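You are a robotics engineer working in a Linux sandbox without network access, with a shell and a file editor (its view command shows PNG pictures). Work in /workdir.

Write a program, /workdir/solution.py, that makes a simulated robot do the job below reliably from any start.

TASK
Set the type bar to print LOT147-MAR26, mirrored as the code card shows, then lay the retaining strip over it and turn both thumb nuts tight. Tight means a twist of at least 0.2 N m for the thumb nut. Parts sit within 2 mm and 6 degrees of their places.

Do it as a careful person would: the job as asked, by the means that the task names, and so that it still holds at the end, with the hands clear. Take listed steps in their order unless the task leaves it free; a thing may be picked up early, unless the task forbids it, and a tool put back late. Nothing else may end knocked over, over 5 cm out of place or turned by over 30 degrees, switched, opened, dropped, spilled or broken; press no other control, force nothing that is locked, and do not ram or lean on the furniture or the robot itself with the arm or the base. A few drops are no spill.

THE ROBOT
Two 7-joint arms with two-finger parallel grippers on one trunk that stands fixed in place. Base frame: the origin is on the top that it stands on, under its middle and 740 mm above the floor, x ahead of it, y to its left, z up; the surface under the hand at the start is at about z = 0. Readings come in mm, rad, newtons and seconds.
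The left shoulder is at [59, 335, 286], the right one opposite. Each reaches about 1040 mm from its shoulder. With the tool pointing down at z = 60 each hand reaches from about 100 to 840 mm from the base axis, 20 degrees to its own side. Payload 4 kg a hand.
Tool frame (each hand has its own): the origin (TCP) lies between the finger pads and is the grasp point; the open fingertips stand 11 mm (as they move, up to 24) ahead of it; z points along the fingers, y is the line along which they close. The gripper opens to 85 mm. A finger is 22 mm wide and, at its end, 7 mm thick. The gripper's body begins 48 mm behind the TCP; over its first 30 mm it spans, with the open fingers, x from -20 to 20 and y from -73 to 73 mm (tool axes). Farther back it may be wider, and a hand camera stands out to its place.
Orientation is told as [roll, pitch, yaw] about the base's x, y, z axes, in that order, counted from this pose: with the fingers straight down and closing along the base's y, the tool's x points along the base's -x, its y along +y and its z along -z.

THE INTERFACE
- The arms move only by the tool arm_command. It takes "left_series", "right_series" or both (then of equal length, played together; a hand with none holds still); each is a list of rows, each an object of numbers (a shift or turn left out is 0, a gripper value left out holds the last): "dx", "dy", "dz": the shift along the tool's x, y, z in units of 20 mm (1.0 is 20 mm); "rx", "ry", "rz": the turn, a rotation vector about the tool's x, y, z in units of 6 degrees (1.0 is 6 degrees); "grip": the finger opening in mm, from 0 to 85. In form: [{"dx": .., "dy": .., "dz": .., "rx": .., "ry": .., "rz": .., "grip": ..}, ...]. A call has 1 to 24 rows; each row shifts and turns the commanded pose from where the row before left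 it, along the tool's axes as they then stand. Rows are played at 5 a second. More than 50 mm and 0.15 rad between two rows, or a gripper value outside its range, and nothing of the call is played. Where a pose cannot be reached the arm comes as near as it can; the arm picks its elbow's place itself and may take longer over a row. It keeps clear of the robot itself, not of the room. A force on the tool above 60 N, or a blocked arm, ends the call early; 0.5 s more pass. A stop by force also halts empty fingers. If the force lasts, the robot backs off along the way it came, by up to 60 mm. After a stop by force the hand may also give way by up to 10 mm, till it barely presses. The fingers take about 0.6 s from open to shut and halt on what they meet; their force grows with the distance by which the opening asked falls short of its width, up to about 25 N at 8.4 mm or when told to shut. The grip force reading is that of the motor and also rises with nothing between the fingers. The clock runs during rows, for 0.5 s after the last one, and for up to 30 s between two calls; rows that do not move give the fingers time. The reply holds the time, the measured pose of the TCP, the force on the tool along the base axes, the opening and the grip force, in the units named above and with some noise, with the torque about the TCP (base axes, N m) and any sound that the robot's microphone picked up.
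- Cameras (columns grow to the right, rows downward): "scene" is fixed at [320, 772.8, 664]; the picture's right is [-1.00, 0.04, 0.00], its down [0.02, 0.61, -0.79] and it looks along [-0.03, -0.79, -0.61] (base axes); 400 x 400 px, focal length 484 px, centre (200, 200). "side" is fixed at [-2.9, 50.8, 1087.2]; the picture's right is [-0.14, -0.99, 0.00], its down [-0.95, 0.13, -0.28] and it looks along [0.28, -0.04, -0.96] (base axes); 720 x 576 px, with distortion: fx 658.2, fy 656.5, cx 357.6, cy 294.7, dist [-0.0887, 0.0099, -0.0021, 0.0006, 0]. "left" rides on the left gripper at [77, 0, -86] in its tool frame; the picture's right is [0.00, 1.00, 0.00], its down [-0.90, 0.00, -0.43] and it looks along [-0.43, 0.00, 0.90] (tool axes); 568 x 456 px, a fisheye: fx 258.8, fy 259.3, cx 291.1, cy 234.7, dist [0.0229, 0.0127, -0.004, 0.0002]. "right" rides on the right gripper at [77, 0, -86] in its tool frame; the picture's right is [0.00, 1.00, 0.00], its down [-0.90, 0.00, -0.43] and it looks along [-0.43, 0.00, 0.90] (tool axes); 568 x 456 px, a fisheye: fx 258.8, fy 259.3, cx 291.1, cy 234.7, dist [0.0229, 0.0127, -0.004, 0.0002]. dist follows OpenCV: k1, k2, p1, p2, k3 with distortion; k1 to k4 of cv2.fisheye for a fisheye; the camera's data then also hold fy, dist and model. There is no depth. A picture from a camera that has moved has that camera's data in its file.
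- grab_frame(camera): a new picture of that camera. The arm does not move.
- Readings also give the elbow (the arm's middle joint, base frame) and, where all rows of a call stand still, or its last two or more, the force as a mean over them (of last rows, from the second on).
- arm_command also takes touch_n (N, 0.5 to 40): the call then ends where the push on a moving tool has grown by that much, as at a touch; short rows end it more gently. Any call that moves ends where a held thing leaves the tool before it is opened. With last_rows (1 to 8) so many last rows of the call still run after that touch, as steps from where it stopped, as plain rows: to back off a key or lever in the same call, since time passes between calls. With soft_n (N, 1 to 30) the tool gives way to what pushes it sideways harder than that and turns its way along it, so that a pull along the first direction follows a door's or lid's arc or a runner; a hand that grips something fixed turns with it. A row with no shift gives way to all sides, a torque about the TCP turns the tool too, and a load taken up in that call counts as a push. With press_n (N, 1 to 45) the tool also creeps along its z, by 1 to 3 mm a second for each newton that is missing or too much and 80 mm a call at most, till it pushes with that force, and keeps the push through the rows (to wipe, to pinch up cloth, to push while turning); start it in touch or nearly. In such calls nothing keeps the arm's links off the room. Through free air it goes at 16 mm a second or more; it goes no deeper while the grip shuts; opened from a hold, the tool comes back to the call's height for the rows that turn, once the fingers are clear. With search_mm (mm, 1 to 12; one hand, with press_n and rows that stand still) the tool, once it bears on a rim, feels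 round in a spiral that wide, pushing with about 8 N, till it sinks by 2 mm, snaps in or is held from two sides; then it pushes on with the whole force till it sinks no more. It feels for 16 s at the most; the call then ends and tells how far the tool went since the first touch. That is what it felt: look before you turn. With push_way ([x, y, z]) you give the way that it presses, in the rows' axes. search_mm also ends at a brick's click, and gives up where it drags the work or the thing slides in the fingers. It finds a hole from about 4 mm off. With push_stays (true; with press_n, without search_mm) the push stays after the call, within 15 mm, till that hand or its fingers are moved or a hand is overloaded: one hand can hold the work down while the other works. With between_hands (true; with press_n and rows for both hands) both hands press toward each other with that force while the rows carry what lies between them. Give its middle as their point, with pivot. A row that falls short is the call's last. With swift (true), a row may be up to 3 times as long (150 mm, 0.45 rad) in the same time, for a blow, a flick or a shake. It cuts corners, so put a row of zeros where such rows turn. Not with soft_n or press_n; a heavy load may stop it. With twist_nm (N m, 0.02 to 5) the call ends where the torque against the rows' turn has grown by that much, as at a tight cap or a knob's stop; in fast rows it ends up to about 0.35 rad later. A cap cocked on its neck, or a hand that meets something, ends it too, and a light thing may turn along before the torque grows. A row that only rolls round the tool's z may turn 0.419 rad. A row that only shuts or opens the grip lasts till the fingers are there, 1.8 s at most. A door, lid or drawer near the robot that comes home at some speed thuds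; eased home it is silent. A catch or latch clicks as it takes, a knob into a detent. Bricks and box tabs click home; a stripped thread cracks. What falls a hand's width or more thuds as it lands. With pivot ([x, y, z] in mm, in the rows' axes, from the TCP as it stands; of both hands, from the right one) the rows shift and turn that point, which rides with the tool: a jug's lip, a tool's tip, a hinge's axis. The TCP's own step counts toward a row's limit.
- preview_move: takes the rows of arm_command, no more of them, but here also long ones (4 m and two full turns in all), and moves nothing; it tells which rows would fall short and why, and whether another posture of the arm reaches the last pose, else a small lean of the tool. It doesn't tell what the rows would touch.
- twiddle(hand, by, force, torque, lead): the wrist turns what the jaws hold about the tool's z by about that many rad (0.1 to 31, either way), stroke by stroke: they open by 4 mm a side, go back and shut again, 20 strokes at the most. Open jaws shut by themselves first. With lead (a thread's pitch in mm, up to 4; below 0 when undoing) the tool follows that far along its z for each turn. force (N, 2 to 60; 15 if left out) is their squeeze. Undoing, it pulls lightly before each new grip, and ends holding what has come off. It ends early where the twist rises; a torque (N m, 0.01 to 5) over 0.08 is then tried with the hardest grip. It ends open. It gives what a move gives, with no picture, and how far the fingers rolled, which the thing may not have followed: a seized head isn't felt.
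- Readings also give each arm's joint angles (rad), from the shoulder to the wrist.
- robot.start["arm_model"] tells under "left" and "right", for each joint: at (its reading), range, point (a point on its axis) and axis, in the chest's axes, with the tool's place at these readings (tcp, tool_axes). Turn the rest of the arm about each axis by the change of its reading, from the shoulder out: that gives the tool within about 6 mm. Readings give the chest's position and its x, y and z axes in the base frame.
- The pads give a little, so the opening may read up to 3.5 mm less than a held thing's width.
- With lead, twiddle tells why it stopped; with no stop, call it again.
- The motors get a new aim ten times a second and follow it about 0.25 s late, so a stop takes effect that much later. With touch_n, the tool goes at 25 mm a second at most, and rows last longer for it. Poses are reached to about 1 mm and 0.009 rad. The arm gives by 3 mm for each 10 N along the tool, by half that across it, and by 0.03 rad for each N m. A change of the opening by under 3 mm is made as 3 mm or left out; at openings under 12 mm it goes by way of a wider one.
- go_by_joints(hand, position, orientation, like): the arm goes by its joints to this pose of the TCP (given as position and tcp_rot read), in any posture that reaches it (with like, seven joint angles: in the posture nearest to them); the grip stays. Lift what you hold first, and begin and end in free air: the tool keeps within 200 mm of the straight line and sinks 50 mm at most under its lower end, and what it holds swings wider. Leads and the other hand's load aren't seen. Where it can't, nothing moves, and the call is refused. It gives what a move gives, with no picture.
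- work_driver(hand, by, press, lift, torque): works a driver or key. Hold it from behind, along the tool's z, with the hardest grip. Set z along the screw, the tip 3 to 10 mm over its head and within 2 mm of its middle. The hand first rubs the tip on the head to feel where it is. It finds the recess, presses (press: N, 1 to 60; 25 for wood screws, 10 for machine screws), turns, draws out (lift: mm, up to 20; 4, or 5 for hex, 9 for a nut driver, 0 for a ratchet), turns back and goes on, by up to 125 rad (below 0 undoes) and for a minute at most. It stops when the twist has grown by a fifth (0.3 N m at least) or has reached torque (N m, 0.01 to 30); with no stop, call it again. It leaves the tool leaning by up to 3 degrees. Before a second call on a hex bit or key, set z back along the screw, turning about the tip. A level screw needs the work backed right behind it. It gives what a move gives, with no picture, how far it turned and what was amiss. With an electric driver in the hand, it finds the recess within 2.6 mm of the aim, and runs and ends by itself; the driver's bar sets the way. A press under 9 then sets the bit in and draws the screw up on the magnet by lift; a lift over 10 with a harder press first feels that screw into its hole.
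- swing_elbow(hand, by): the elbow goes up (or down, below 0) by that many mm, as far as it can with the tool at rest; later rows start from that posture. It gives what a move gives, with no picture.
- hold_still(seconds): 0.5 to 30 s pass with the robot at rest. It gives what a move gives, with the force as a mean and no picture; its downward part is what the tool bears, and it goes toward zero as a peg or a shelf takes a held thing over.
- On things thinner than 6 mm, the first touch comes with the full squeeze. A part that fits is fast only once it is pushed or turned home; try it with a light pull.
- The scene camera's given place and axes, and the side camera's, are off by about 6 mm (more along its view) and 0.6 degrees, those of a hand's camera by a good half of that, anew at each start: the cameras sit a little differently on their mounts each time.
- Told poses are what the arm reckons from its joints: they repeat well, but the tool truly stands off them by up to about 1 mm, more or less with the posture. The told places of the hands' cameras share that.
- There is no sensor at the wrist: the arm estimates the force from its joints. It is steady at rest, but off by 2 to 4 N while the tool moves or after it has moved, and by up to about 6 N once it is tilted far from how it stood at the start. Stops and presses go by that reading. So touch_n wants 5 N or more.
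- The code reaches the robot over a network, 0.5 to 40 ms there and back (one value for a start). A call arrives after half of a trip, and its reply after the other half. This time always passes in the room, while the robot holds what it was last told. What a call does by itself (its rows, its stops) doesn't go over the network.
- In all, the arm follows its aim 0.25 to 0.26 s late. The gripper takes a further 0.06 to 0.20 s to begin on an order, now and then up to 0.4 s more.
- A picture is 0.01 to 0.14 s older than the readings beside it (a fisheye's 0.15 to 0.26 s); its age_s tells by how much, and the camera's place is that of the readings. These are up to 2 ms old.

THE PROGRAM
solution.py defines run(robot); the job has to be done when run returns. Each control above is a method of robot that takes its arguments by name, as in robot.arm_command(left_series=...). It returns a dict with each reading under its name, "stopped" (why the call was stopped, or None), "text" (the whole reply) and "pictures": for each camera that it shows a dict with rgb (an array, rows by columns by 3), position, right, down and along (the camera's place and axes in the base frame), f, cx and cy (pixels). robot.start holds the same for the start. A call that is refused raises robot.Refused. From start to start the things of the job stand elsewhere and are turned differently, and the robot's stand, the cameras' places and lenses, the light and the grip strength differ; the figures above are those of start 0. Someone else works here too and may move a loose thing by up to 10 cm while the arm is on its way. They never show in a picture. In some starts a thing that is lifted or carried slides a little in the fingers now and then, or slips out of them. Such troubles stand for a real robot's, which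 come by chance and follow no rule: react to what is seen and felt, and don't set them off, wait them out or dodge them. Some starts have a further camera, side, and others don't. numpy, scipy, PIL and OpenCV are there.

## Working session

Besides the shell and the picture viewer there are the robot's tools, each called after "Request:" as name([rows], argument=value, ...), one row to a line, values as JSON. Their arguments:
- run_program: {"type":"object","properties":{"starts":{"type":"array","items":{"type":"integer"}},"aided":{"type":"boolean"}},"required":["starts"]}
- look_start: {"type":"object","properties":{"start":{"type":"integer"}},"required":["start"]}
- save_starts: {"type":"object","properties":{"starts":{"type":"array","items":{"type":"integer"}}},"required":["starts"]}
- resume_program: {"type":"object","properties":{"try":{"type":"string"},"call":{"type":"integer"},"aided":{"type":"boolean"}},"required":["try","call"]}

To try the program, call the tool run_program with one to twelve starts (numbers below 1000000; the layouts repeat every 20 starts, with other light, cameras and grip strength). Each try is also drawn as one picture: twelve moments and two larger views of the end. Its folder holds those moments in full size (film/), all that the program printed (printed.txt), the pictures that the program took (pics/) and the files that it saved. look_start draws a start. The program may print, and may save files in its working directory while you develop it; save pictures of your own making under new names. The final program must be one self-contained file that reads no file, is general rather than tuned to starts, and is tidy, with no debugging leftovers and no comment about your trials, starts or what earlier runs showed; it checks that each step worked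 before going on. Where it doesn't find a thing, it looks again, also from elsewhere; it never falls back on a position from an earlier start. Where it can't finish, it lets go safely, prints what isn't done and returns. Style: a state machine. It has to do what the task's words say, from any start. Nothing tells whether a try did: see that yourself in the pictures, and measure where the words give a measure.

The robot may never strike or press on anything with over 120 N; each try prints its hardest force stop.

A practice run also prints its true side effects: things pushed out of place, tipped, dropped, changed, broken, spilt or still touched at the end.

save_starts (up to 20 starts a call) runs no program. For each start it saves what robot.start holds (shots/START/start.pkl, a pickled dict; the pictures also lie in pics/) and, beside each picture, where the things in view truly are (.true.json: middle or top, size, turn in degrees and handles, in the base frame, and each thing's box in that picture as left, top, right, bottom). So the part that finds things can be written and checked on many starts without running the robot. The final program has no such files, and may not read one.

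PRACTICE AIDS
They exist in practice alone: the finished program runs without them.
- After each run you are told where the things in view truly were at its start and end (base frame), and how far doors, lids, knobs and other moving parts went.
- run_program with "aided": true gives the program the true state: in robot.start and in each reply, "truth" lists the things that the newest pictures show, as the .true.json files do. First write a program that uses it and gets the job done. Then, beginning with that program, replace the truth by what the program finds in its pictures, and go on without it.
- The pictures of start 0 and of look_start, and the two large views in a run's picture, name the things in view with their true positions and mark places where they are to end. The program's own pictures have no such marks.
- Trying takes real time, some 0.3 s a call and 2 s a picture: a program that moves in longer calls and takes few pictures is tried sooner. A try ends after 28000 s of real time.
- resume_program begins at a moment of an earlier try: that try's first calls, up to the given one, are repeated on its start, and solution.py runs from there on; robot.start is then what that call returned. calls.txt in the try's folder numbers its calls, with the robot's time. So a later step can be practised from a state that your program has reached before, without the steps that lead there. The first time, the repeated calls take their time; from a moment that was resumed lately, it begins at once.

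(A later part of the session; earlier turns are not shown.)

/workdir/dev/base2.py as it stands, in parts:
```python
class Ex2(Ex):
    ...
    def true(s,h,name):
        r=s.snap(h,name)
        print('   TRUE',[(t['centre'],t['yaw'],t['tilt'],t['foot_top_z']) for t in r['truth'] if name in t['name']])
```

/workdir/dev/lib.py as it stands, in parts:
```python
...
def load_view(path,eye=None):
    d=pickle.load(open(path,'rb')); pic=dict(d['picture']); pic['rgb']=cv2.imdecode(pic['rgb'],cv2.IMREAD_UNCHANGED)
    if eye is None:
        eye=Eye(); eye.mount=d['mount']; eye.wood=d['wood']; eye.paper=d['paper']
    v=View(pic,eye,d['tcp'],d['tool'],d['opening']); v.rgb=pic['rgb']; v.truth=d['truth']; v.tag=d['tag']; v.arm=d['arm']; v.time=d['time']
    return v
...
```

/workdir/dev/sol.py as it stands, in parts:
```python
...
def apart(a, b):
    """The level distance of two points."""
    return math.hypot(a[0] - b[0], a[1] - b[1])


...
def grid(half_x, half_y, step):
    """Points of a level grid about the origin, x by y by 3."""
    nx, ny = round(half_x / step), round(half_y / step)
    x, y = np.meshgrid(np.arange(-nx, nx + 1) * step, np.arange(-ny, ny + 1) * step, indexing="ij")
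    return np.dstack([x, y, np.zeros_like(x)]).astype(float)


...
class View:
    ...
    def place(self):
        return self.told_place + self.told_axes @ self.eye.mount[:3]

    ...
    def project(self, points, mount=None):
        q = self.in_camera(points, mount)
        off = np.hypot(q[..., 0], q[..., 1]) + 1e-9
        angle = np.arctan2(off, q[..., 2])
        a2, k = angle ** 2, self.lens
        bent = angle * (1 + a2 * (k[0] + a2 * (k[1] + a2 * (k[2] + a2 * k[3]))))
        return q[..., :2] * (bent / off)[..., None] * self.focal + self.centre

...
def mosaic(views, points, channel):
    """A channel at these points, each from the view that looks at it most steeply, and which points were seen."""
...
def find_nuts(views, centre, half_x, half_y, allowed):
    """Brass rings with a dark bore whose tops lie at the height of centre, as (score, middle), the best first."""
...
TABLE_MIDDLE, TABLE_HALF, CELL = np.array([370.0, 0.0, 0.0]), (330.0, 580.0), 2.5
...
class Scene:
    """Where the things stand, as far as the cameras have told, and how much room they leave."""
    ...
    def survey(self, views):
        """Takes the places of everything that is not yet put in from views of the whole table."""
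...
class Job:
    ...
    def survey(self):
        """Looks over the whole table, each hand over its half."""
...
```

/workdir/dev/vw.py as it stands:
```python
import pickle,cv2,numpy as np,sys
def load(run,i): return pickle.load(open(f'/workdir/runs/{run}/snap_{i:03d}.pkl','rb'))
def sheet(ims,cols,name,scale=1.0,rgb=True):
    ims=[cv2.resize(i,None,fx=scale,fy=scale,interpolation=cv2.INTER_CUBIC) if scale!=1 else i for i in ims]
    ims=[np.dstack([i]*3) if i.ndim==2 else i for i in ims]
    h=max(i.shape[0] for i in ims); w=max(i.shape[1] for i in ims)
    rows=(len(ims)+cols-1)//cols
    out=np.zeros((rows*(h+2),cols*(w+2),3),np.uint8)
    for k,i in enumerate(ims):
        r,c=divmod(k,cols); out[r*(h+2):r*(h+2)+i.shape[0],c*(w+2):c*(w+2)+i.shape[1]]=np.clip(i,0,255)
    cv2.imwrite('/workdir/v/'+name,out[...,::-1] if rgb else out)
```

View /workdir/v/a.png

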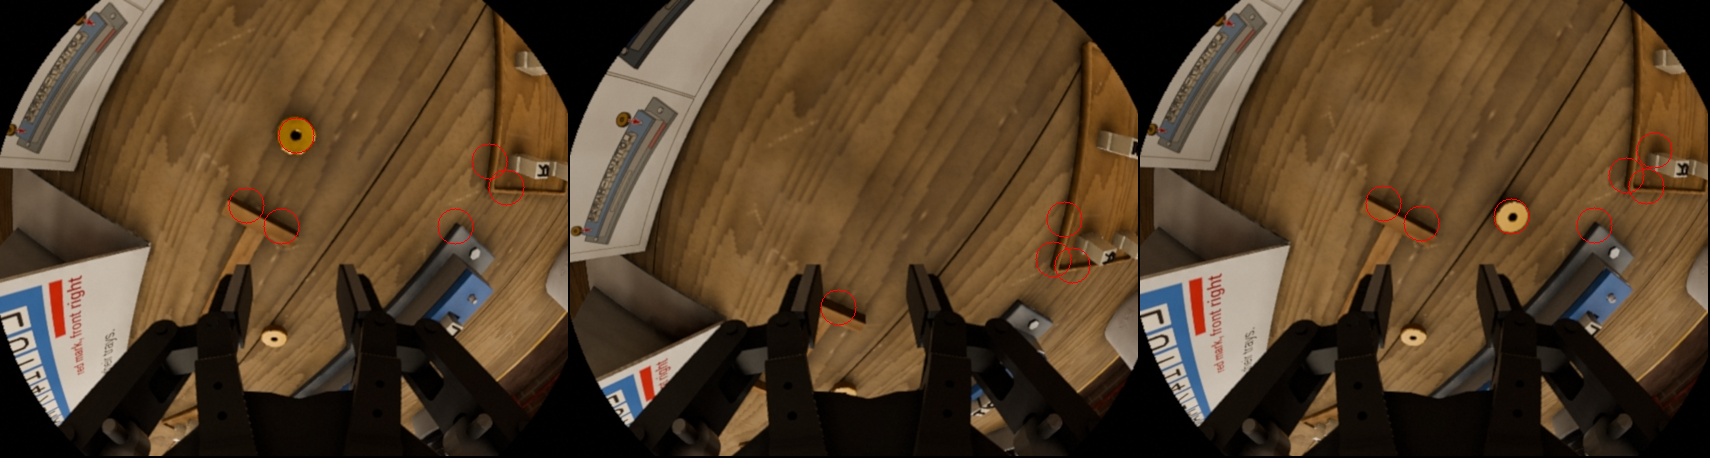

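```bash
cd /workdir/dev; cat > t33.py <<'EOF'
from lib import *
seen={}
for f in glob.glob('/workdir/shots/*/pics/*.true.json'):
    i=int(f.split('/')[3])
    for t in json.load(open(f))['things']:
        if not any(k in t['name'] for k in('slug','nut','strip','card','leaflet')): seen[(i%20,t['name'])]=(t.get('centre') or t.get('middle'),t.get('size'))
for f in glob.glob('/workdir/runs/0[12]*/view_00[2-5].pkl'):
    d=pickle.load(open(f,'rb')); i=int(f.split('start')[1].split('/')[0])
    for t in d['truth'] or []:
        if not any(k in t['name'] for k in('slug','nut','strip','card','leaflet')): seen[(i%20,t['name'])]=(t.get('centre'),t.get('size'))
for k in sorted(seen): print(k,seen[k])
tr=[];fa=[]
for f in sorted(glob.glob('/workdir/runs/0[12]*/view_*.pkl')):
    d=pickle.load(open(f,'rb'))
    if d['tag'].startswith('find_part') and 'nut' in d['tag'] and d['truth']:
        v=load_view(f); N=[np.array(t['centre']) for t in v.truth if 'nut' in t['name'] and t['centre'][2]<12]
        for s,p in find_nuts([v],np.r_[v.place[:2],12.],120,120,lambda p:p[...,0]>0):
            (tr if any(apart(p,n)<6 for n in N) else fa).append(round(float(s),2))
print(sorted(tr)[:15],len(tr),sorted(fa)[-15:])
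ims=[]
for r,ii,c in (('020_start62',(100,101),[310,167,15]),('020_start63',(28,29),[283,-255,11])):
    for i in ii:
        v=load_view(f'/workdir/runs/{r}/view_{i:03d}.pkl'); u=np.int32(v.project(np.array(c,float))*3); im=cv2.copyMakeBorder(cv2.resize(v.rgb,None,fx=3,fy=3,interpolation=cv2.INTER_CUBIC),200,200,200,200,0)
        ims.append(im[u[1]:u[1]+400,u[0]:u[0]+400])
sheet(ims,4,'a.png')
EOF
python t33.py
```

```text
(0, 'type tray') ([330.0, 270.0, 5.0], [190.0, 125.0, 10.0])
(2, 'type tray') ([362.0, 224.0, 5.0], [190.0, 125.0, 10.0])
(3, 'type tray') ([363.0, 219.0, 5.0], [190.0, 125.0, 10.0])
(4, 'type tray') ([392.0, 213.0, 5.0], [190.0, 125.0, 10.0])
(5, 'type tray') ([269.0, 185.0, 5.0], [190.0, 125.0, 10.0])
(6, 'type tray') ([439.0, 274.0, 5.0], [190.0, 125.0, 10.0])
(7, 'type tray') ([331.0, 324.0, 5.0], [190.0, 125.0, 10.0])
(9, 'type tray') ([412.0, 226.0, 5.0], [190.0, 125.0, 10.0])
(10, 'type tray') ([356.0, 256.0, 5.0], [190.0, 125.0, 10.0])
(11, 'type tray') ([314.0, 260.0, 5.0], [190.0, 125.0, 10.0])
(12, 'type tray') ([400.0, 229.0, 5.0], [190.0, 125.0, 10.0])
(13, 'type tray') ([340.0, 253.0, 5.0], [190.0, 125.0, 10.0])
(14, 'type tray') ([370.0, 208.0, 5.0], [190.0, 125.0, 10.0])
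(15, 'type tray') ([339.0, 211.0, 5.0], [190.0, 125.0, 10.0])
[0.51, 1.03, 1.08, 1.09, 1.13, 1.14, 1.16, 1.19, 1.19, 1.2, 1.21, 1.21, 1.23, 1.24, 1.28] 122 [0.49, 0.49, 0.49, 0.51, 0.52, 0.52, 0.52, 0.52, 0.53, 0.54, 0.54, 0.57, 0.58, 0.59, 1.06]
```

View /workdir/v/a.png

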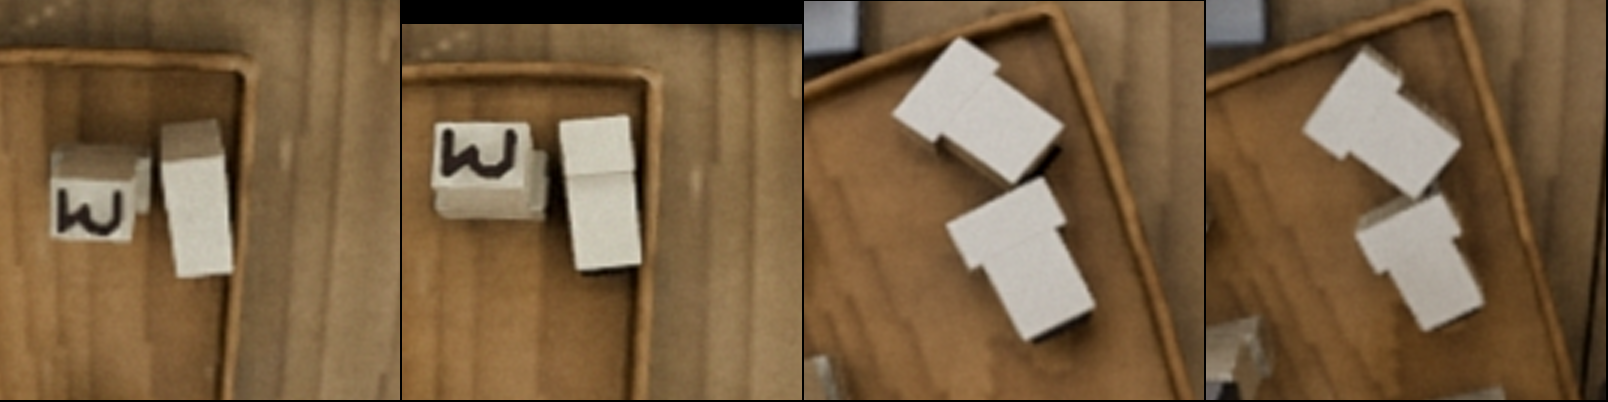

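```bash
cd /workdir/dev; cat > t34.py <<'EOF'
from lib import *
ims=[]
for run,first in [('020_start60',2),('020_start60',48),('020_start62',2),('020_start62',86),('020_start61',2),('020_start63',2)]:
    V=[load_view(f'/workdir/runs/{run}/view_{i:03d}.pkl') for i in range(first,first+4)]
    print([v.tag for v in V])
    table = grid(*TABLE_HALF, CELL) + TABLE_MIDDLE
    col,seen=mosaic(V,table,'colour'); im=np.uint8(np.clip(np.exp(col)-6,0,255))*seen[...,None]
    sc=Scene([types.SimpleNamespace(shoulder=np.array([59,s*335,286.])) for s in (1,-1)]); sc.survey(V)
    im=np.ascontiguousarray(im)
    for j,x in enumerate(sc.card_x): im[min(im.shape[0]-1,int((x-table[0,0,0])/CELL)),j]=(255,0,0)
    for s in sc.specks: cv2.circle(im,(int((s[1]-table[0,0,1])/CELL),int((s[0]-table[0,0,0])/CELL)),5,(0,255,0),1)
    ims.append(im[::-1,::-1])
sheet(ims,3,'a.png')
EOF
python t34.py
```

```text
['survey:', 'survey:', 'survey:', 'survey:']
['survey:fallen slug', 'survey:fallen slug', 'survey:fallen slug', 'survey:fallen slug']
['survey:', 'survey:', 'survey:', 'survey:']
['survey:fallen slug', 'survey:fallen slug', 'survey:fallen slug', 'survey:fallen slug']
['survey:', 'survey:', 'survey:', 'survey:']
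['survey:', 'survey:', 'survey:', 'survey:']
```

View /workdir/v/a.png

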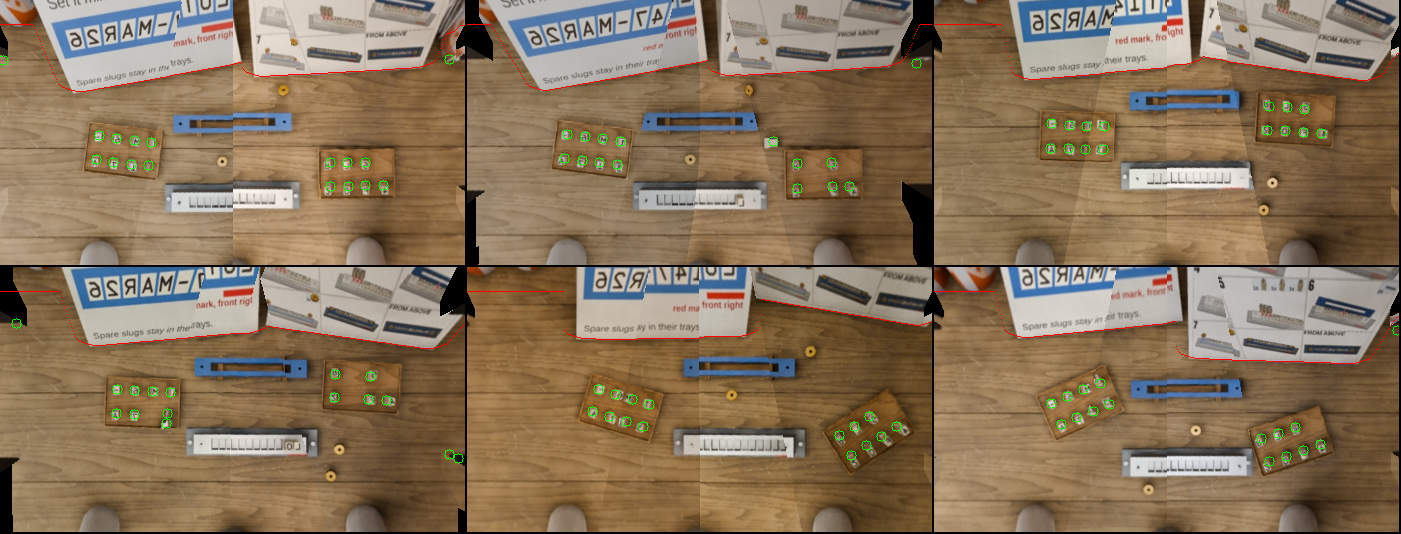

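```bash
cd /workdir; ls; wc -l src/*; cat mk.sh; cat src/a_head.py src/b_vision.py
```

```text
dev
mk.sh
pics
runs
shots
solution.py
src
src_bak1
start0
v
  175 src/a_head.py
  412 src/b_vision.py
  182 src/c_arm.py
  305 src/d_parts.py
  144 src/e_scene.py
  153 src/f_plan.py
  359 src/g_job.py
 1730 total
#!/bin/bash
cd /workdir
if [ "$1" = final ]; then cat src/[a-y]_*.py > solution.py; else cat src/[a-y]_*.py dev/hook.py $1 > solution.py; fi
mkdir -p /tmp/chk; cd /tmp/chk; PYTHONDONTWRITEBYTECODE=1 PYTHONPATH=$PYTHONPATH:/workdir python -c "import solution" && wc -l /workdir/solution.py; date
"""Sets LOT147-MAR26 in the type bar, lays the retaining strip over it and tightens both thumb nuts.

Everything is found with the two hand cameras, whose mounts are calibrated on the empty bar.
Lengths are in mm and angles in degrees, in the base frame unless a name says otherwise.
"""
import itertools
import math
from contextlib import suppress
from dataclasses import dataclass, replace
from functools import lru_cache

import cv2
import numpy as np
from scipy import ndimage
from scipy.optimize import least_squares
from scipy.spatial.transform import Rotation

CODE = "LOT147-MAR26"

# The bar's x axis runs from its last pocket to its first one, at the robot's right; slugs and strip lie alike.
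BAR_SIZE, BAR_TOP, PLATE_SIZE, PLATE_TOP = (283.6, 44.2), 34.0, (330.0, 66.0), 12.0
POCKET_SIZE, POCKET_PITCH, POCKET_FLOOR = (15.3, 25.2), 17.0, 22.0
STUD_X, STUD_TOP = 123.5, 50.0
SLUG_THICK, SLUG_HEAD, SLUG_FOOT, SLUG_LEDGE, SLUG_HIGH, GLYPH_Z = 14.0, 18.0, 24.0, 12.0, 34.0, 33.2
TRAY_FLOOR = 4.0
STRIP_SIZE, STRIP_THICK, WINDOW_SIZE, REST_SIZE, REST_TOP = (282.0, 42.0), 8.0, (205.8, 19.5), (172.0, 60.0), 12.0
NUT_WIDE, NUT_HIGH, NUT_BORE, THREAD_PITCH = 26.0, 12.0, 6.0, 1.0
CARD_HIGH, CARD_LEAN = 265.0, 0.36

# The strokes of each sign as it prints, on a grid of 4 by 6 units of 2 mm.
FONT = {
    "L": [[(0, 6), (0, 0), (4, 0)]],
    "O": [[(1, 0), (0, 1), (0, 5), (1, 6), (3, 6), (4, 5), (4, 1), (3, 0), (1, 0)]],
    "T": [[(0, 6), (4, 6)], [(2, 6), (2, 0)]],
    "M": [[(0, 0), (0, 6), (2, 2.6), (4, 6), (4, 0)]],
    "A": [[(0, 0), (2, 6), (4, 0)], [(0.7, 2), (3.3, 2)]],
    "R": [[(0, 0), (0, 6), (3, 6), (4, 5), (4, 4), (3, 3), (0, 3)], [(2, 3), (4, 0)]],
    "F": [[(4, 6), (0, 6), (0, 0)], [(0, 3), (3, 3)]],
    "-": [[(0, 3), (4, 3)]],
    "1": [[(0.5, 4.5), (2, 6), (2, 0)], [(0.3, 0), (3.7, 0)]],
    "2": [[(0, 5), (1, 6), (3, 6), (4, 5), (4, 4), (0, 0), (4, 0)]],
    "3": [[(0, 6), (4, 6), (2, 3.5), (3, 3.5), (4, 2.5), (4, 1), (3, 0), (0, 0)]],
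    "4": [[(3, 0), (3, 6), (0, 2), (4, 2)]],
    "5": [[(4, 6), (0, 6), (0, 3.5), (3, 3.5), (4, 2.5), (4, 1), (3, 0), (0, 0)]],
    "6": [[(3.5, 6), (1.5, 6), (0, 4), (0, 1), (1, 0), (3, 0), (4, 1), (4, 2.5), (3, 3.5), (0, 3.5)]],
    "7": [[(0, 6), (4, 6), (1.5, 0)]],
}
SYMMETRIC = "O-"


# ---------------------------------------------------------------- geometry

UP = np.array([0.0, 0.0, 1.0])
TOOL_DOWN = np.diag([-1.0, 1.0, -1.0])
CAMERA_AT = np.array([77.0, 0.0, -86.0])


def about_y(angle):
    c, s = math.cos(math.radians(angle)), math.sin(math.radians(angle))
    return np.array([[c, 0, s], [0, 1, 0], [-s, 0, c]])


def about_z(angle):
    c, s = math.cos(math.radians(angle)), math.sin(math.radians(angle))
    return np.array([[c, -s, 0], [s, c, 0], [0, 0, 1]])


def wrapped(angle, period=360.0):
    return (angle + period / 2) % period - period / 2


def apart(a, b):
    """The level distance of two points."""
    return math.hypot(a[0] - b[0], a[1] - b[1])


@dataclass(frozen=True, eq=False)
class Place:
    """Where a thing stands: the middle of its underside and its turn about the vertical."""
    p: np.ndarray
    yaw: float = 0.0

    def point(self, local):
        return self.p + np.asarray(local, float) @ about_z(self.yaw).T

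    def local(self, point):
        return (np.asarray(point, float) - self.p) @ about_z(self.yaw)

    def shifted(self, x=0.0, y=0.0, z=0.0):
        return Place(self.point([x, y, z]), self.yaw)


@dataclass(frozen=True, eq=False)
class Pose:
    """A pose of the tool: pointing down, turned by yaw, then tilted about its closing line (camera up)."""
    p: np.ndarray
    yaw: float
    tilt: float = 0.0

    @property
    def axes(self):
        return about_z(self.yaw) @ TOOL_DOWN @ about_y(self.tilt)

    def raised(self, by):
        return replace(self, p=self.p + by * UP)

    def at_least(self, height):
        return self.raised(max(0.0, height - self.p[2]))

    def toward(self, other, part):
        return Pose(self.p + part * (other.p - self.p), self.yaw + part * (other.yaw - self.yaw),
                    self.tilt + part * (other.tilt - self.tilt))


def line(start, end, step=45.0, turn=8.0):
    """Poses from start (left out) to end, in steps of at most that shift and turn."""
    count = max(1, math.ceil(np.linalg.norm(end.p - start.p) / step),
                math.ceil(math.hypot(end.yaw - start.yaw, end.tilt - start.tilt) / turn))
    return [start.toward(end, (i + 1) / count) for i in range(count)]


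def grid(half_x, half_y, step):
    """Points of a level grid about the origin, x by y by 3."""
    nx, ny = round(half_x / step), round(half_y / step)
    x, y = np.meshgrid(np.arange(-nx, nx + 1) * step, np.arange(-ny, ny + 1) * step, indexing="ij")
    return np.dstack([x, y, np.zeros_like(x)]).astype(float)


def outline(size, pieces=(1, 1), centre=0.0):
    """The edges of a level rectangle, anticlockwise and cut into pieces, as pairs of points."""
    corners = np.array([(-1, -1, 0), (1, -1, 0), (1, 1, 0), (-1, 1, 0)]) * [size[0] / 2, size[1] / 2, 0]
    corners += [centre, 0, 0]
    edges = []
    for i in range(4):
        marks = np.linspace(corners[i], corners[(i + 1) % 4], pieces[i % 2] + 1)
        edges += zip(marks[:-1], marks[1:])
    return np.array(edges)


def block(size, bottom, top):
    """The corners of an upright box."""
    return np.concatenate([outline(size)[:, 0] + height * UP for height in (bottom, top)])


def along(edges, count=10):
    part = np.linspace(0.1, 0.9, count)[None, :, None]
    return edges[:, :1] * (1 - part) + edges[:, 1:] * part


def box_gap(points, place, size):
    """The level distance of points from a rectangle, below 0 inside it."""
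    over = np.abs(place.local(points)[..., :2]) - np.asarray(size) / 2
    return np.linalg.norm(np.maximum(over, 0), axis=-1) + np.minimum(over.max(axis=-1), 0)


def pocket_x(index):
    return ((len(CODE) - 1) / 2 - index) * POCKET_PITCH


def tip_ahead(opening):
    """How far the fingertips stand ahead of the TCP."""
    return float(np.interp(opening, [0, 18, 26, 42, 60, 85], [24.0, 24.4, 24.1, 22.6, 19.2, 11.0]))


@lru_cache(maxsize=None)
def hand_hull(opening):
    """Points on the outside of fingers, gripper, cameras and wrist, in the tool frame."""
    tip, half = tip_ahead(opening), opening / 2
    points = [(x, side * y, tip - back) for back, thick in ((0, 7.5), (9, 8), (18, 10), (28, 17), (40, 27))
              for x in (-11, -4, 4, 11) for side in (-1, 1) for y in (half, half + thick)]
    blocks = [((-20, 20), 70, (-48, -78)), ((70, 97), 15, (-76, -112)), ((82,), 48, (-130, -155)),
              ((-58,), 18, (-80, -102, -125))]
    points += [(x, y, z) for xs, wide, zs in blocks for x in xs for y in np.linspace(-wide, wide, 3 + wide // 12) for z in zs]
    points += [(46 * math.cos(a), 46 * math.sin(a), z) for a in np.arange(8) * math.pi / 4 for z in (-95, -125, -190, -290)]
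    return np.array(points, float)


# ---------------------------------------------------------------- vision

def sample(image, pixels):
    """The image at these (column, row) pairs."""
    count = pixels.size // 2
    rows = np.resize(pixels.astype(np.float32), (count // 256 + 1, 256, 2))
    values = cv2.remap(image, rows, None, cv2.INTER_LINEAR, borderMode=cv2.BORDER_REPLICATE)
    return values.reshape((-1,) + image.shape[2:])[:count].reshape(pixels.shape[:-1] + image.shape[2:])


class Eye:
    """What is known of one hand's camera: the error of its mount and its colours for wood and paper."""

    def __init__(self):
        self.mount = np.zeros(6)
        self.wood, self.paper = -0.45, 0.0


class View:
    """One picture of a hand's fisheye camera."""

    def __init__(self, picture, eye, tcp, tool, opening):
        self.eye, self.tcp, self.tool, self.opening = eye, tcp, tool, opening
        rgb = np.asarray(picture["rgb"], np.float32)[..., :3]
        self.light, self.red, self.blue = rgb.mean(axis=2), rgb[..., 0], rgb[..., 2]
        self.log_light = np.log(self.light + 15)
        self.colour = np.log(cv2.GaussianBlur(rgb, (0, 0), 0.6) + 6)
        self.blueness = self.colour[..., 2] - self.colour[..., 0]
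        u, _, v = np.linalg.svd(np.array([picture["right"], picture["down"], picture["along"]], float).T)
        self.told_axes, self.told_place = u @ v, tcp + tool @ CAMERA_AT
        self.focal = np.array([picture["f"], picture.get("fy", picture["f"])], float)
        self.centre = np.array([picture["cx"], picture["cy"]], float)
        self.lens = np.array(picture["dist"][:4], float)

    @property
    def tone(self):
        """Blueness on a scale with the table's wood at 0 and white paper at 1."""
        return (self.blueness - np.float32(self.eye.wood)) / np.float32(self.eye.paper - self.eye.wood)

    @property
    def place(self):
        return self.told_place + self.told_axes @ self.eye.mount[:3]

    def in_camera(self, points, mount=None):
        mount = self.eye.mount if mount is None else mount
        return ((points - self.told_place) @ self.told_axes - mount[:3]) @ Rotation.from_rotvec(mount[3:]).as_matrix()

    def project(self, points, mount=None):
        q = self.in_camera(points, mount)
        off = np.hypot(q[..., 0], q[..., 1]) + 1e-9
        angle = np.arctan2(off, q[..., 2])
        a2, k = angle ** 2, self.lens
        bent = angle * (1 + a2 * (k[0] + a2 * (k[1] + a2 * (k[2] + a2 * k[3]))))
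        return q[..., :2] * (bent / off)[..., None] * self.focal + self.centre

    def sees(self, points):
        """Which points lie in the picture and are not hidden by the gripper."""
        q, pixels = self.in_camera(points), self.project(points)
        seen = q[..., 2] > 0.5 * np.linalg.norm(q, axis=-1)
        seen &= np.all((pixels > 4) & (pixels < np.array(self.light.shape[::-1]) - 5), axis=-1)
        origin, ray = (self.place - self.tcp) @ self.tool, (points - self.place) @ self.tool
        tip, half = tip_ahead(self.opening), self.opening / 2
        for x, front in ((20.0, -10.0), (12.0, tip + 2), (-12.0, tip + 2)):
            part = (x - origin[0]) / np.minimum(ray[..., 0], -1e-6)
            y, z = np.abs(origin[1] + part * ray[..., 1]), origin[2] + part * ray[..., 2]
            finger = (z < front) & (y > half - 1) & (y < half + 12 + 0.8 * (tip - z))
            seen &= ~((part < 1) & (finger | (z < -45)))
        return seen

    def at(self, image, points):
        return sample(image, self.project(points))

    def at_height(self, point, height):
        """The point of that height on the line of sight through a point."""
        ray = point - self.place
        return self.place + ray * ((height - self.place[2]) / ray[..., 2])[..., None]


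def mosaic(views, points, channel):
    """A channel at these points, each from the view that looks at it most steeply, and which points were seen."""
    values, best = None, np.zeros(points.shape[:-1])
    for view in views:
        ray = view.place - points
        steep = np.where(view.sees(points), ray[..., 2] / np.linalg.norm(ray, axis=-1), 0.0)
        seen = view.at(getattr(view, channel), points)
        values = np.zeros_like(seen) if values is None else values
        better = steep > best
        values[better], best[better] = seen[better], steep[better]
    return values, best > 0


def disc(radius):
    return cv2.getStructuringElement(cv2.MORPH_ELLIPSE, (2 * radius + 1, 2 * radius + 1))


def morph(mask, operation, radius):
    return cv2.morphologyEx(mask.astype(np.uint8), operation, disc(radius)).astype(bool)


def blobs(mask, least):
    """The connected parts of a mask with at least that many cells, the largest first."""
    labels, count = ndimage.label(mask)
    sizes = np.bincount(labels.ravel(), minlength=count + 1)[1:]
    return [labels == i + 1 for i in np.argsort(-sizes) if sizes[i] >= least]


def peaks(score, least, spacing):
    """The cells of a score's local maxima, the highest first."""
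    cells = np.argwhere((score >= ndimage.maximum_filter(score, spacing)) & (score > least))
    return sorted(map(tuple, cells), key=lambda cell: -score[cell])


def long_box(points):
    """The place and size of the least rectangle round level points, its x axis toward the robot's right."""
    (x, y), (a, b), yaw = cv2.minAreaRect(points[:, :2].astype(np.float32))
    if a < b:
        a, b, yaw = b, a, yaw + 90
    return Place(np.array([x, y, 0.0]), wrapped(yaw + 90, 180) - 90), (a, b)


def learn_colours(view):
    """Takes the camera's colours from a view of the table with a card at its far side."""
    points = grid(250, 300, 4) + [view.place[0] + 60, view.place[1], 0]
    values = view.at(view.blueness, points)[view.sees(points) & (view.at(view.light, points) > 45)]
    levels = np.arange(-1.4, 0.8, 0.01)
    counts = ndimage.gaussian_filter1d(np.histogram(values, np.r_[levels, 0.8] - 0.005)[0].astype(float), 3)
    wood = levels[np.argmax(counts * (levels < np.percentile(values, 45)))]
    view.eye.wood = wood
    tops = counts * (counts >= ndimage.maximum_filter1d(counts, 11)) * (np.abs(levels - wood - 0.55) < 0.3)
    view.eye.paper = levels[np.argmax(tops)] if tops.any() else wood + 0.45


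def find_edges(image, pixels, window):
    """Finds the falling edge next to each row of pixels: a point on it, its normal and its contrast per pixel."""
    tangent = pixels[:, -1] - pixels[:, 0]
    normal = tangent[:, ::-1] * [-1, 1] / (np.linalg.norm(tangent, axis=1, keepdims=True) + 1e-9)
    offsets = np.arange(-window - 1, window + 1.01, 0.25)
    profile = sample(image, pixels[:, :, None] + normal[:, None, None] * offsets[:, None]).mean(axis=1)
    fall = -4 * ndimage.gaussian_filter1d(profile, 2.0, axis=1, order=1, mode="nearest")
    tops = np.where(fall >= ndimage.maximum_filter1d(fall, 3, axis=1), fall, 0) * (np.abs(offsets) <= window)
    top = np.argmax(tops * np.exp(-0.5 * (offsets / (0.6 * window)) ** 2), axis=1).clip(1, len(offsets) - 2)
    rows = np.arange(len(pixels))
    before, peak, after = fall[rows, top - 1], fall[rows, top], fall[rows, top + 1]
    offset = offsets[top] + 0.125 * (before - after) / np.minimum(before - 2 * peak + after, -1e-9)
    return pixels.mean(axis=1) + normal * offset[:, None], normal, tops[rows, top]


def fit_edges(images, project, usable, start, doubt, contrast, windows):
    """Fits a model's parameters so that its edges, which project(parameters) draws into each image, lie on
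    falling edges there. Gives the parameters and the share of the usable edges that agree."""
    fitted = prior = np.array(start, float)
    for window in windows:
        found = [find_edges(image, pixels, window) for image, pixels in zip(images, project(fitted))]
        points, normals, contrasts = (np.concatenate(part) for part in zip(*found))
        good = usable & (contrasts > contrast)

        def misses(x):
            return ((np.concatenate(project(x)).mean(axis=1) - points) * normals).sum(axis=1)[good]

        def residuals(x):
            miss = misses(x) / (0.25 * window)
            return np.r_[np.sign(miss) * np.sqrt(np.log1p(miss ** 2)), (x - prior) / doubt]

        fitted = least_squares(residuals, fitted, x_scale=doubt, max_nfev=12).x
    return fitted, np.sum(np.abs(misses(fitted)) < 0.6) / max(1, usable.sum())


def best_place(view, image, edges, guess, reach, heights, turns=(0.0,)):
    """The place of a thing, within reach of a guess and off by one of the heights and turns, that lays its
    level edges best on falling edges of the image."""
    half = np.ceil(np.abs(edges[..., :2]).max(axis=(0, 1))).astype(int)
    inward = np.cross(UP, edges[:, 1] - edges[:, 0])[:, :2]
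    model = np.zeros((*(2 * half + 1), 2), np.float32)
    cells = np.round(along(edges, 4)[..., :2] + half).astype(int)
    np.add.at(model, (cells[..., 0], cells[..., 1]), np.sign(inward)[:, None])
    field, trials = grid(*(half + reach), 1.0) + edges[0, 0, 2] * UP, []
    seen = view.sees(guess.point(field))[..., None]
    for height, turn in itertools.product(heights, turns):
        place = Place(guess.p + height * UP, guess.yaw + turn)
        slopes = np.dstack(np.gradient(cv2.GaussianBlur(view.at(image, place.point(field)), (0, 0), 0.7))) * seen
        score = cv2.matchTemplate(np.sign(slopes) * np.sqrt(np.abs(slopes)), model, cv2.TM_CCORR)
        i, j = np.unravel_index(np.argmax(score), score.shape)
        trials.append((score[i, j], place.shifted(i - reach, j - reach)))
    return max(trials, key=lambda trial: trial[0])[1]


BAR_EDGES = np.concatenate([outline(BAR_SIZE, (14, 2))] + [outline(POCKET_SIZE, centre=pocket_x(i))[:, ::-1]
                                                           for i in range(len(CODE))]) + BAR_TOP * UP
STRIP_EDGES = np.concatenate([outline(STRIP_SIZE, (12, 6)), outline(WINDOW_SIZE, (6, 4))[:, ::-1]]) + STRIP_THICK * UP


def calibrate(views, bar):
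    """Fits the camera's mount and the bar's place to views of the empty bar from several sides, of which the
    first shows all of it. Gives them with the share of the bar's edges that agree."""
    eye, count = views[0].eye, len(views)
    points = along(BAR_EDGES)
    heights = np.arange(-14.0, 14.1, 2.0)
    bar = Place(bar.p, best_place(views[0], views[0].light, BAR_EDGES, bar, 22, heights, np.arange(-3.0, 3.1)).yaw)
    shifts = [best_place(view, view.light, BAR_EDGES, bar, 22, heights, (-0.6, 0.0, 0.6)).p - bar.p for view in views]

    def project_each(x):
        return [view.project(Place(bar.p + shift + x[3 * i:3 * i + 3], bar.yaw + x[-1]).point(points))
                for i, (view, shift) in enumerate(zip(views, shifts))]

    def project_all(x):
        placed = Place(bar.p + [x[6], x[7], 0], bar.yaw + x[8]).point(points)
        return [view.project(placed + x[9 + 3 * i:12 + 3 * i], x[:6]) for i, view in enumerate(views)]

    images = [view.light for view in views]
    usable = np.concatenate([view.sees(bar.point(points) + shift).all(axis=1) for view, shift in zip(views, shifts)])
    rough, _ = fit_edges(images, project_each, usable, np.zeros(3 * count + 1), np.r_[[4.0] * 3 * count, 2.0], 2.5, (4, 3, 2))
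    drawn = np.concatenate(project_each(rough)).mean(axis=1)[usable]
    doubt = np.r_[[4.0] * 3, [0.008] * 3, 20.0, 20.0, 3.0, [0.25] * 3 * count]
    start = np.r_[eye.mount, np.zeros(3 + 3 * count)]
    start = least_squares(lambda x: np.r_[(np.concatenate(project_all(x)).mean(axis=1)[usable] - drawn).ravel(),
                                          (x - start) / doubt], start, x_scale=doubt).x
    start[9:] = 0
    x, share = fit_edges(images, project_all, usable, start, doubt, 2.5, (3, 2, 1.5, 1.2))
    return x[:6], Place(bar.p + [x[6], x[7], 0], bar.yaw + x[8]), share


def fit_bar(view, bar, filled):
    """The bar's place as it shows in one view, in which that many of its pockets are filled or hidden."""
    points = along(np.concatenate([BAR_EDGES[:-4 * len(CODE)], BAR_EDGES[len(BAR_EDGES) - 4 * max(0, len(CODE) - filled):]]))

    def placed(x):
        return Place(bar.point([x[0], x[1], 0]), bar.yaw + x[2])

    x, share = fit_edges([view.light], lambda x: [view.project(placed(x).point(points))], view.sees(bar.point(points)).all(axis=1),
                         np.zeros(3), np.array([0.3, 1.0, 0.2]), 2.5, (3, 2, 1.2))
    return placed(x) if share > 0.5 else bar


def glyph_ink(sign, points, blur):
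    """How dark a slug's face is at these points of its own frame."""
    gap = np.full(points.shape[:-1], np.inf)
    for stroke in FONT[sign]:
        corners = (np.array(stroke, float) - [2, 3]) * [-2, 2]
        for a, b in zip(corners[:-1], corners[1:]):
            part = np.clip((points[..., :2] - a) @ (b - a) / ((b - a) @ (b - a)), 0, 1)
            gap = np.minimum(gap, np.linalg.norm(points[..., :2] - a - part[..., None] * (b - a), axis=-1))
    return 1 / (1 + np.exp((gap - 1.05) / blur))


class Patch:
    """The points of a slug's face at which it is compared with the signs, whatever shadow lies across it."""

    def __init__(self, half_x, half_y, step, blur):
        self.points = grid(half_x, half_y, step)
        x, y, _ = self.points.reshape(-1, 3).T
        self.shading = np.linalg.qr(np.array([x ** 0, x, y], np.float32).T)[0]
        self.glyphs = {sign: self.pattern(-glyph_ink(sign, self.points, blur).ravel()) for sign in FONT}

    def pattern(self, values):
        values = values - values @ self.shading @ self.shading.T
        return values / (np.linalg.norm(values, axis=-1, keepdims=True) + 1e-6)


COARSE, FINE = Patch(6, 8, 1.0, 0.5), Patch(5.5, 7.5, 0.5, 0.35)


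def fit_glyph(view, sign, face):
    """Refines the place of a face that shows this sign; gives it with the match, 1 at best."""
    def moved(x):
        return Place(face.point([x[0], x[1], 0]), face.yaw + x[2])

    def residuals(x):
        return FINE.pattern(view.at(view.log_light, moved(x).point(FINE.points)).ravel()) - FINE.glyphs[sign]

    x, steps = np.zeros(3), np.diag([0.25, 0.25, 2.0])
    for _ in range(6):
        slopes = np.array([residuals(x + step) - residuals(x - step) for step in steps]).T / 2
        x -= steps @ np.clip(np.linalg.lstsq(slopes, residuals(x), rcond=None)[0], -3, 3)
    return moved(x), 1 - 0.5 * np.sum(residuals(x) ** 2)


def read_face(view, point, reach=4, signs=tuple(FONT), turns=tuple(range(0, 360, 10))):
    """The likeliest signs of a face near a point, as (match, sign, place of the face), the best first."""
    field = grid(6 + reach, 8 + reach, 1.0)
    soft = cv2.GaussianBlur(view.log_light, (0, 0), 0.6)
    patches = view.at(soft, np.array([Place(point, turn).point(field) for turn in turns]))
    windows = np.lib.stride_tricks.sliding_window_view(patches, COARSE.points.shape[:2], axis=(1, 2))
    match = COARSE.pattern(windows.reshape(windows.shape[:3] + (-1,))) @ np.float32([COARSE.glyphs[sign] for sign in signs]).T
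    readings = []
    for index in np.argsort(-match.max(axis=(0, 1, 2)))[:4]:
        turn, i, j = np.unravel_index(np.argmax(match[..., index]), match.shape[:3])
        sign = signs[index]
        face, score = fit_glyph(view, sign, Place(point, turns[turn]).shifted(i - reach, j - reach))
        readings.append((score, sign, face))
    return sorted(readings, key=lambda reading: -reading[0])


def looks_like_face(view, sign, face):
    """Whether the whole face is in sight, with dark strokes on an even, pale ground."""
    points, ink = face.point(FINE.points), glyph_ink(sign, FINE.points, 0.35)
    light, ground = view.at(view.light, points), ink < 0.1
    white, evenness = np.median(light[ground]), 0.85 if sign == "-" else 0.55
    return bool(view.sees(points[::11, ::15]).all() and np.median(light[ink > 0.85]) < 0.5 * white
                and np.percentile(light[ground], 8) > evenness * white and 0.35 < np.median(view.at(view.tone, points)[ground]) < 1.6)


def find_faces(view, centre, reach, allowed):
    """Reads the upturned slug faces at the height of centre; allowed(points) tells where they may be."""
    points = grid(reach, reach, 1.0) + centre
    light, tone = view.at(view.light, points), view.at(view.tone, points)
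    white = cv2.morphologyEx(light, cv2.MORPH_CLOSE, disc(3))
    pale = cv2.GaussianBlur((tone > 0.25).astype(np.float32), (0, 0), 3.0)
    ink = cv2.GaussianBlur(np.where(tone > 0.1, 1 - light / (white + 1), 0).astype(np.float32), (0, 0), 3.5)
    score = ink * (pale > 0.6) * view.sees(points) * allowed(points)
    faces = []
    for cell in peaks(score, 0.04, 11)[:30]:
        best, second = read_face(view, points[cell])[:2]
        if best[0] > 0.77 and 1 - second[0] > 1.2 * (1 - best[0]) and looks_like_face(view, *best[1:]):
            faces.append(best)
    return sorted(faces, key=lambda face: -face[0])


def find_nuts(views, centre, half_x, half_y, allowed):
    """Brass rings with a dark bore whose tops lie at the height of centre, as (score, middle), the best first."""
    step = 1.5
    points = grid(half_x, half_y, step) + centre
    offsets = grid(24, 24, step)
    radius, bearing = np.hypot(offsets[..., 0], offsets[..., 1]), np.arctan2(offsets[..., 1], offsets[..., 0])

    def mean(image, inner, outer, sector=True):
        kernel = ((radius >= inner) & (radius <= outer) & sector).astype(np.float32)
        return cv2.filter2D(image, -1, kernel / kernel.sum(), borderType=cv2.BORDER_REPLICATE)

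    found = []
    for view in views:
        colour, tone = view.at(view.colour, points), view.at(view.tone, points)
        light = colour[..., :2].mean(axis=2)
        brass = np.dstack([1.5 * light, colour[..., 1] - colour[..., 2]])
        rims = []
        for middle in np.arange(8) * math.pi / 4:
            sector = np.cos(bearing - middle) > 0.9
            rims.append(np.linalg.norm(mean(brass, 6, 11, sector) - mean(brass, 16, 21, sector), axis=2))
        rim = np.sort(rims, axis=0)[1:4].mean(axis=0)
        bore = np.min([mean(light, 5, 10, np.cos(bearing - middle) > 0.7) for middle in np.arange(4) * math.pi / 2], axis=0)
        score = np.sqrt(np.maximum(bore - mean(light, 0, 2.2), 0) * rim) * (mean(tone, 5, 11) < 0.25)
        score *= morph(view.sees(points), cv2.MORPH_ERODE, 7) & allowed(points)
        found += [(score[cell], points[cell]) for cell in peaks(score, 0.22, 15)]
    nuts = []
    for score, point in sorted(found, key=lambda nut: -nut[0]):
        if all(apart(point, other) > 20 for _, other in nuts):
            nuts.append((score, point))
    return nuts


def find_bore(view, top, reach=2.0):
    """The middle of a nut's bore near a point of its top, and how much darker it is than the brass."""
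    shifts, patch = grid(reach, reach, 0.2).reshape(-1, 3), grid(6, 6, 0.5).reshape(-1, 3)
    radius = np.linalg.norm(patch, axis=1)
    light = view.at(view.light, top + shifts[:, None] + patch)
    bore, brass = (light[:, ring].mean(axis=1) for ring in (radius <= NUT_BORE / 2, (radius > 3.4) & (radius < 5.5)))
    best = np.argmax(brass - bore)
    return top + shifts[best], 1 - bore[best] / (brass[best] + 1)


def unevenness(view, top):
    """How much the light varies from the bore outward over a nut: little on its flat top, much round its collar."""
    radii, bearings = np.arange(5.0, 10.1, 0.5), np.radians(np.arange(0, 360, 15))
    spokes = radii[:, None, None] * np.stack([np.cos(bearings), np.sin(bearings), 0 * bearings], axis=-1)
    light = view.at(view.log_light, top + spokes)
    return np.median(np.std(light - np.vander(radii, 2) @ np.polyfit(radii, light, 1), axis=0))


def fit_silhouette(views, shapes, places, reach):
    """Tries shapes, each a list of convex solids, at places, shifted within reach, on the slug-coloured patches of
    the views. Gives the pale area that the best one covers less the other area, that as a share, its index and place."""
    half, trials = 45, []
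    for place in places:
        field = grid(half + reach, half + reach, 1.0) + place.p
        tones = [view.at(view.tone, field) for view in views]
        pale = [np.clip(np.minimum(tone - 0.25, 1.1 - tone) / 0.15, -1, 1).astype(np.float32) * view.sees(field)
                for view, tone in zip(views, tones)]
        for index, solids in enumerate(shapes):
            shadows = np.zeros((len(views), 2 * half + 1, 2 * half + 1), np.float32)
            for (view, shadow), solid in itertools.product(zip(views, shadows), solids):
                corners = (view.at_height(place.point(solid), place.p[2]) - place.p)[:, 1::-1] + half
                cv2.fillConvexPoly(shadow, cv2.convexHull(np.round(16 * corners).astype(np.int32)), 1.0, shift=4)
            score = sum(cv2.matchTemplate(image, shadow, cv2.TM_CCORR) for image, shadow in zip(pale, shadows))
            i, j = np.unravel_index(np.argmax(score), score.shape)
            trials.append((score[i, j], score[i, j] / shadows.sum(), index, Place(place.p + [i - reach, j - reach, 0], place.yaw)))
    return max(trials, key=lambda trial: trial[0])


def find_strip(views, near):
    """The place of the blue strip in a region of points at about its height."""
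    tone, seen = mosaic(views, near, "tone")
    for blob in blobs(morph(seen & (tone > 1.7), cv2.MORPH_CLOSE, 2), 500):
        place, size = long_box(near[blob])
        if 0.85 < size[0] / STRIP_SIZE[0] < 1.25 and 0.6 < size[1] / STRIP_SIZE[1] < 1.6:
            return place
    return None


def fit_strip(views, strip, doubt, reach, heights=(0.0,)):
    """Fits the strip's top face, from a guess of its place. Gives the place, the slopes across and along it
    in degrees, and the share of its edges that agree. doubt is for x, y, z, yaw and the slopes."""
    blues = [view.blue - np.float32(math.exp(view.eye.wood)) * view.red for view in views]
    points, middle = along(STRIP_EDGES), best_place(views[0], blues[0], STRIP_EDGES, strip, reach, heights).p

    def placed(x):
        return middle + x[:3] + points @ Rotation.from_euler("xyz", [x[4], x[5], strip.yaw + x[3]], degrees=True).as_matrix().T

    usable = np.concatenate([view.sees(placed(np.zeros(6))).all(axis=1) for view in views])
    x, share = fit_edges(blues, lambda x: [view.project(placed(x)) for view in views], usable, np.zeros(6),
                         np.array(doubt, float), 2.0, (7, 4, 2.5, 1.5))
    return Place(middle + x[:3], strip.yaw + x[3]), x[4:], share
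```

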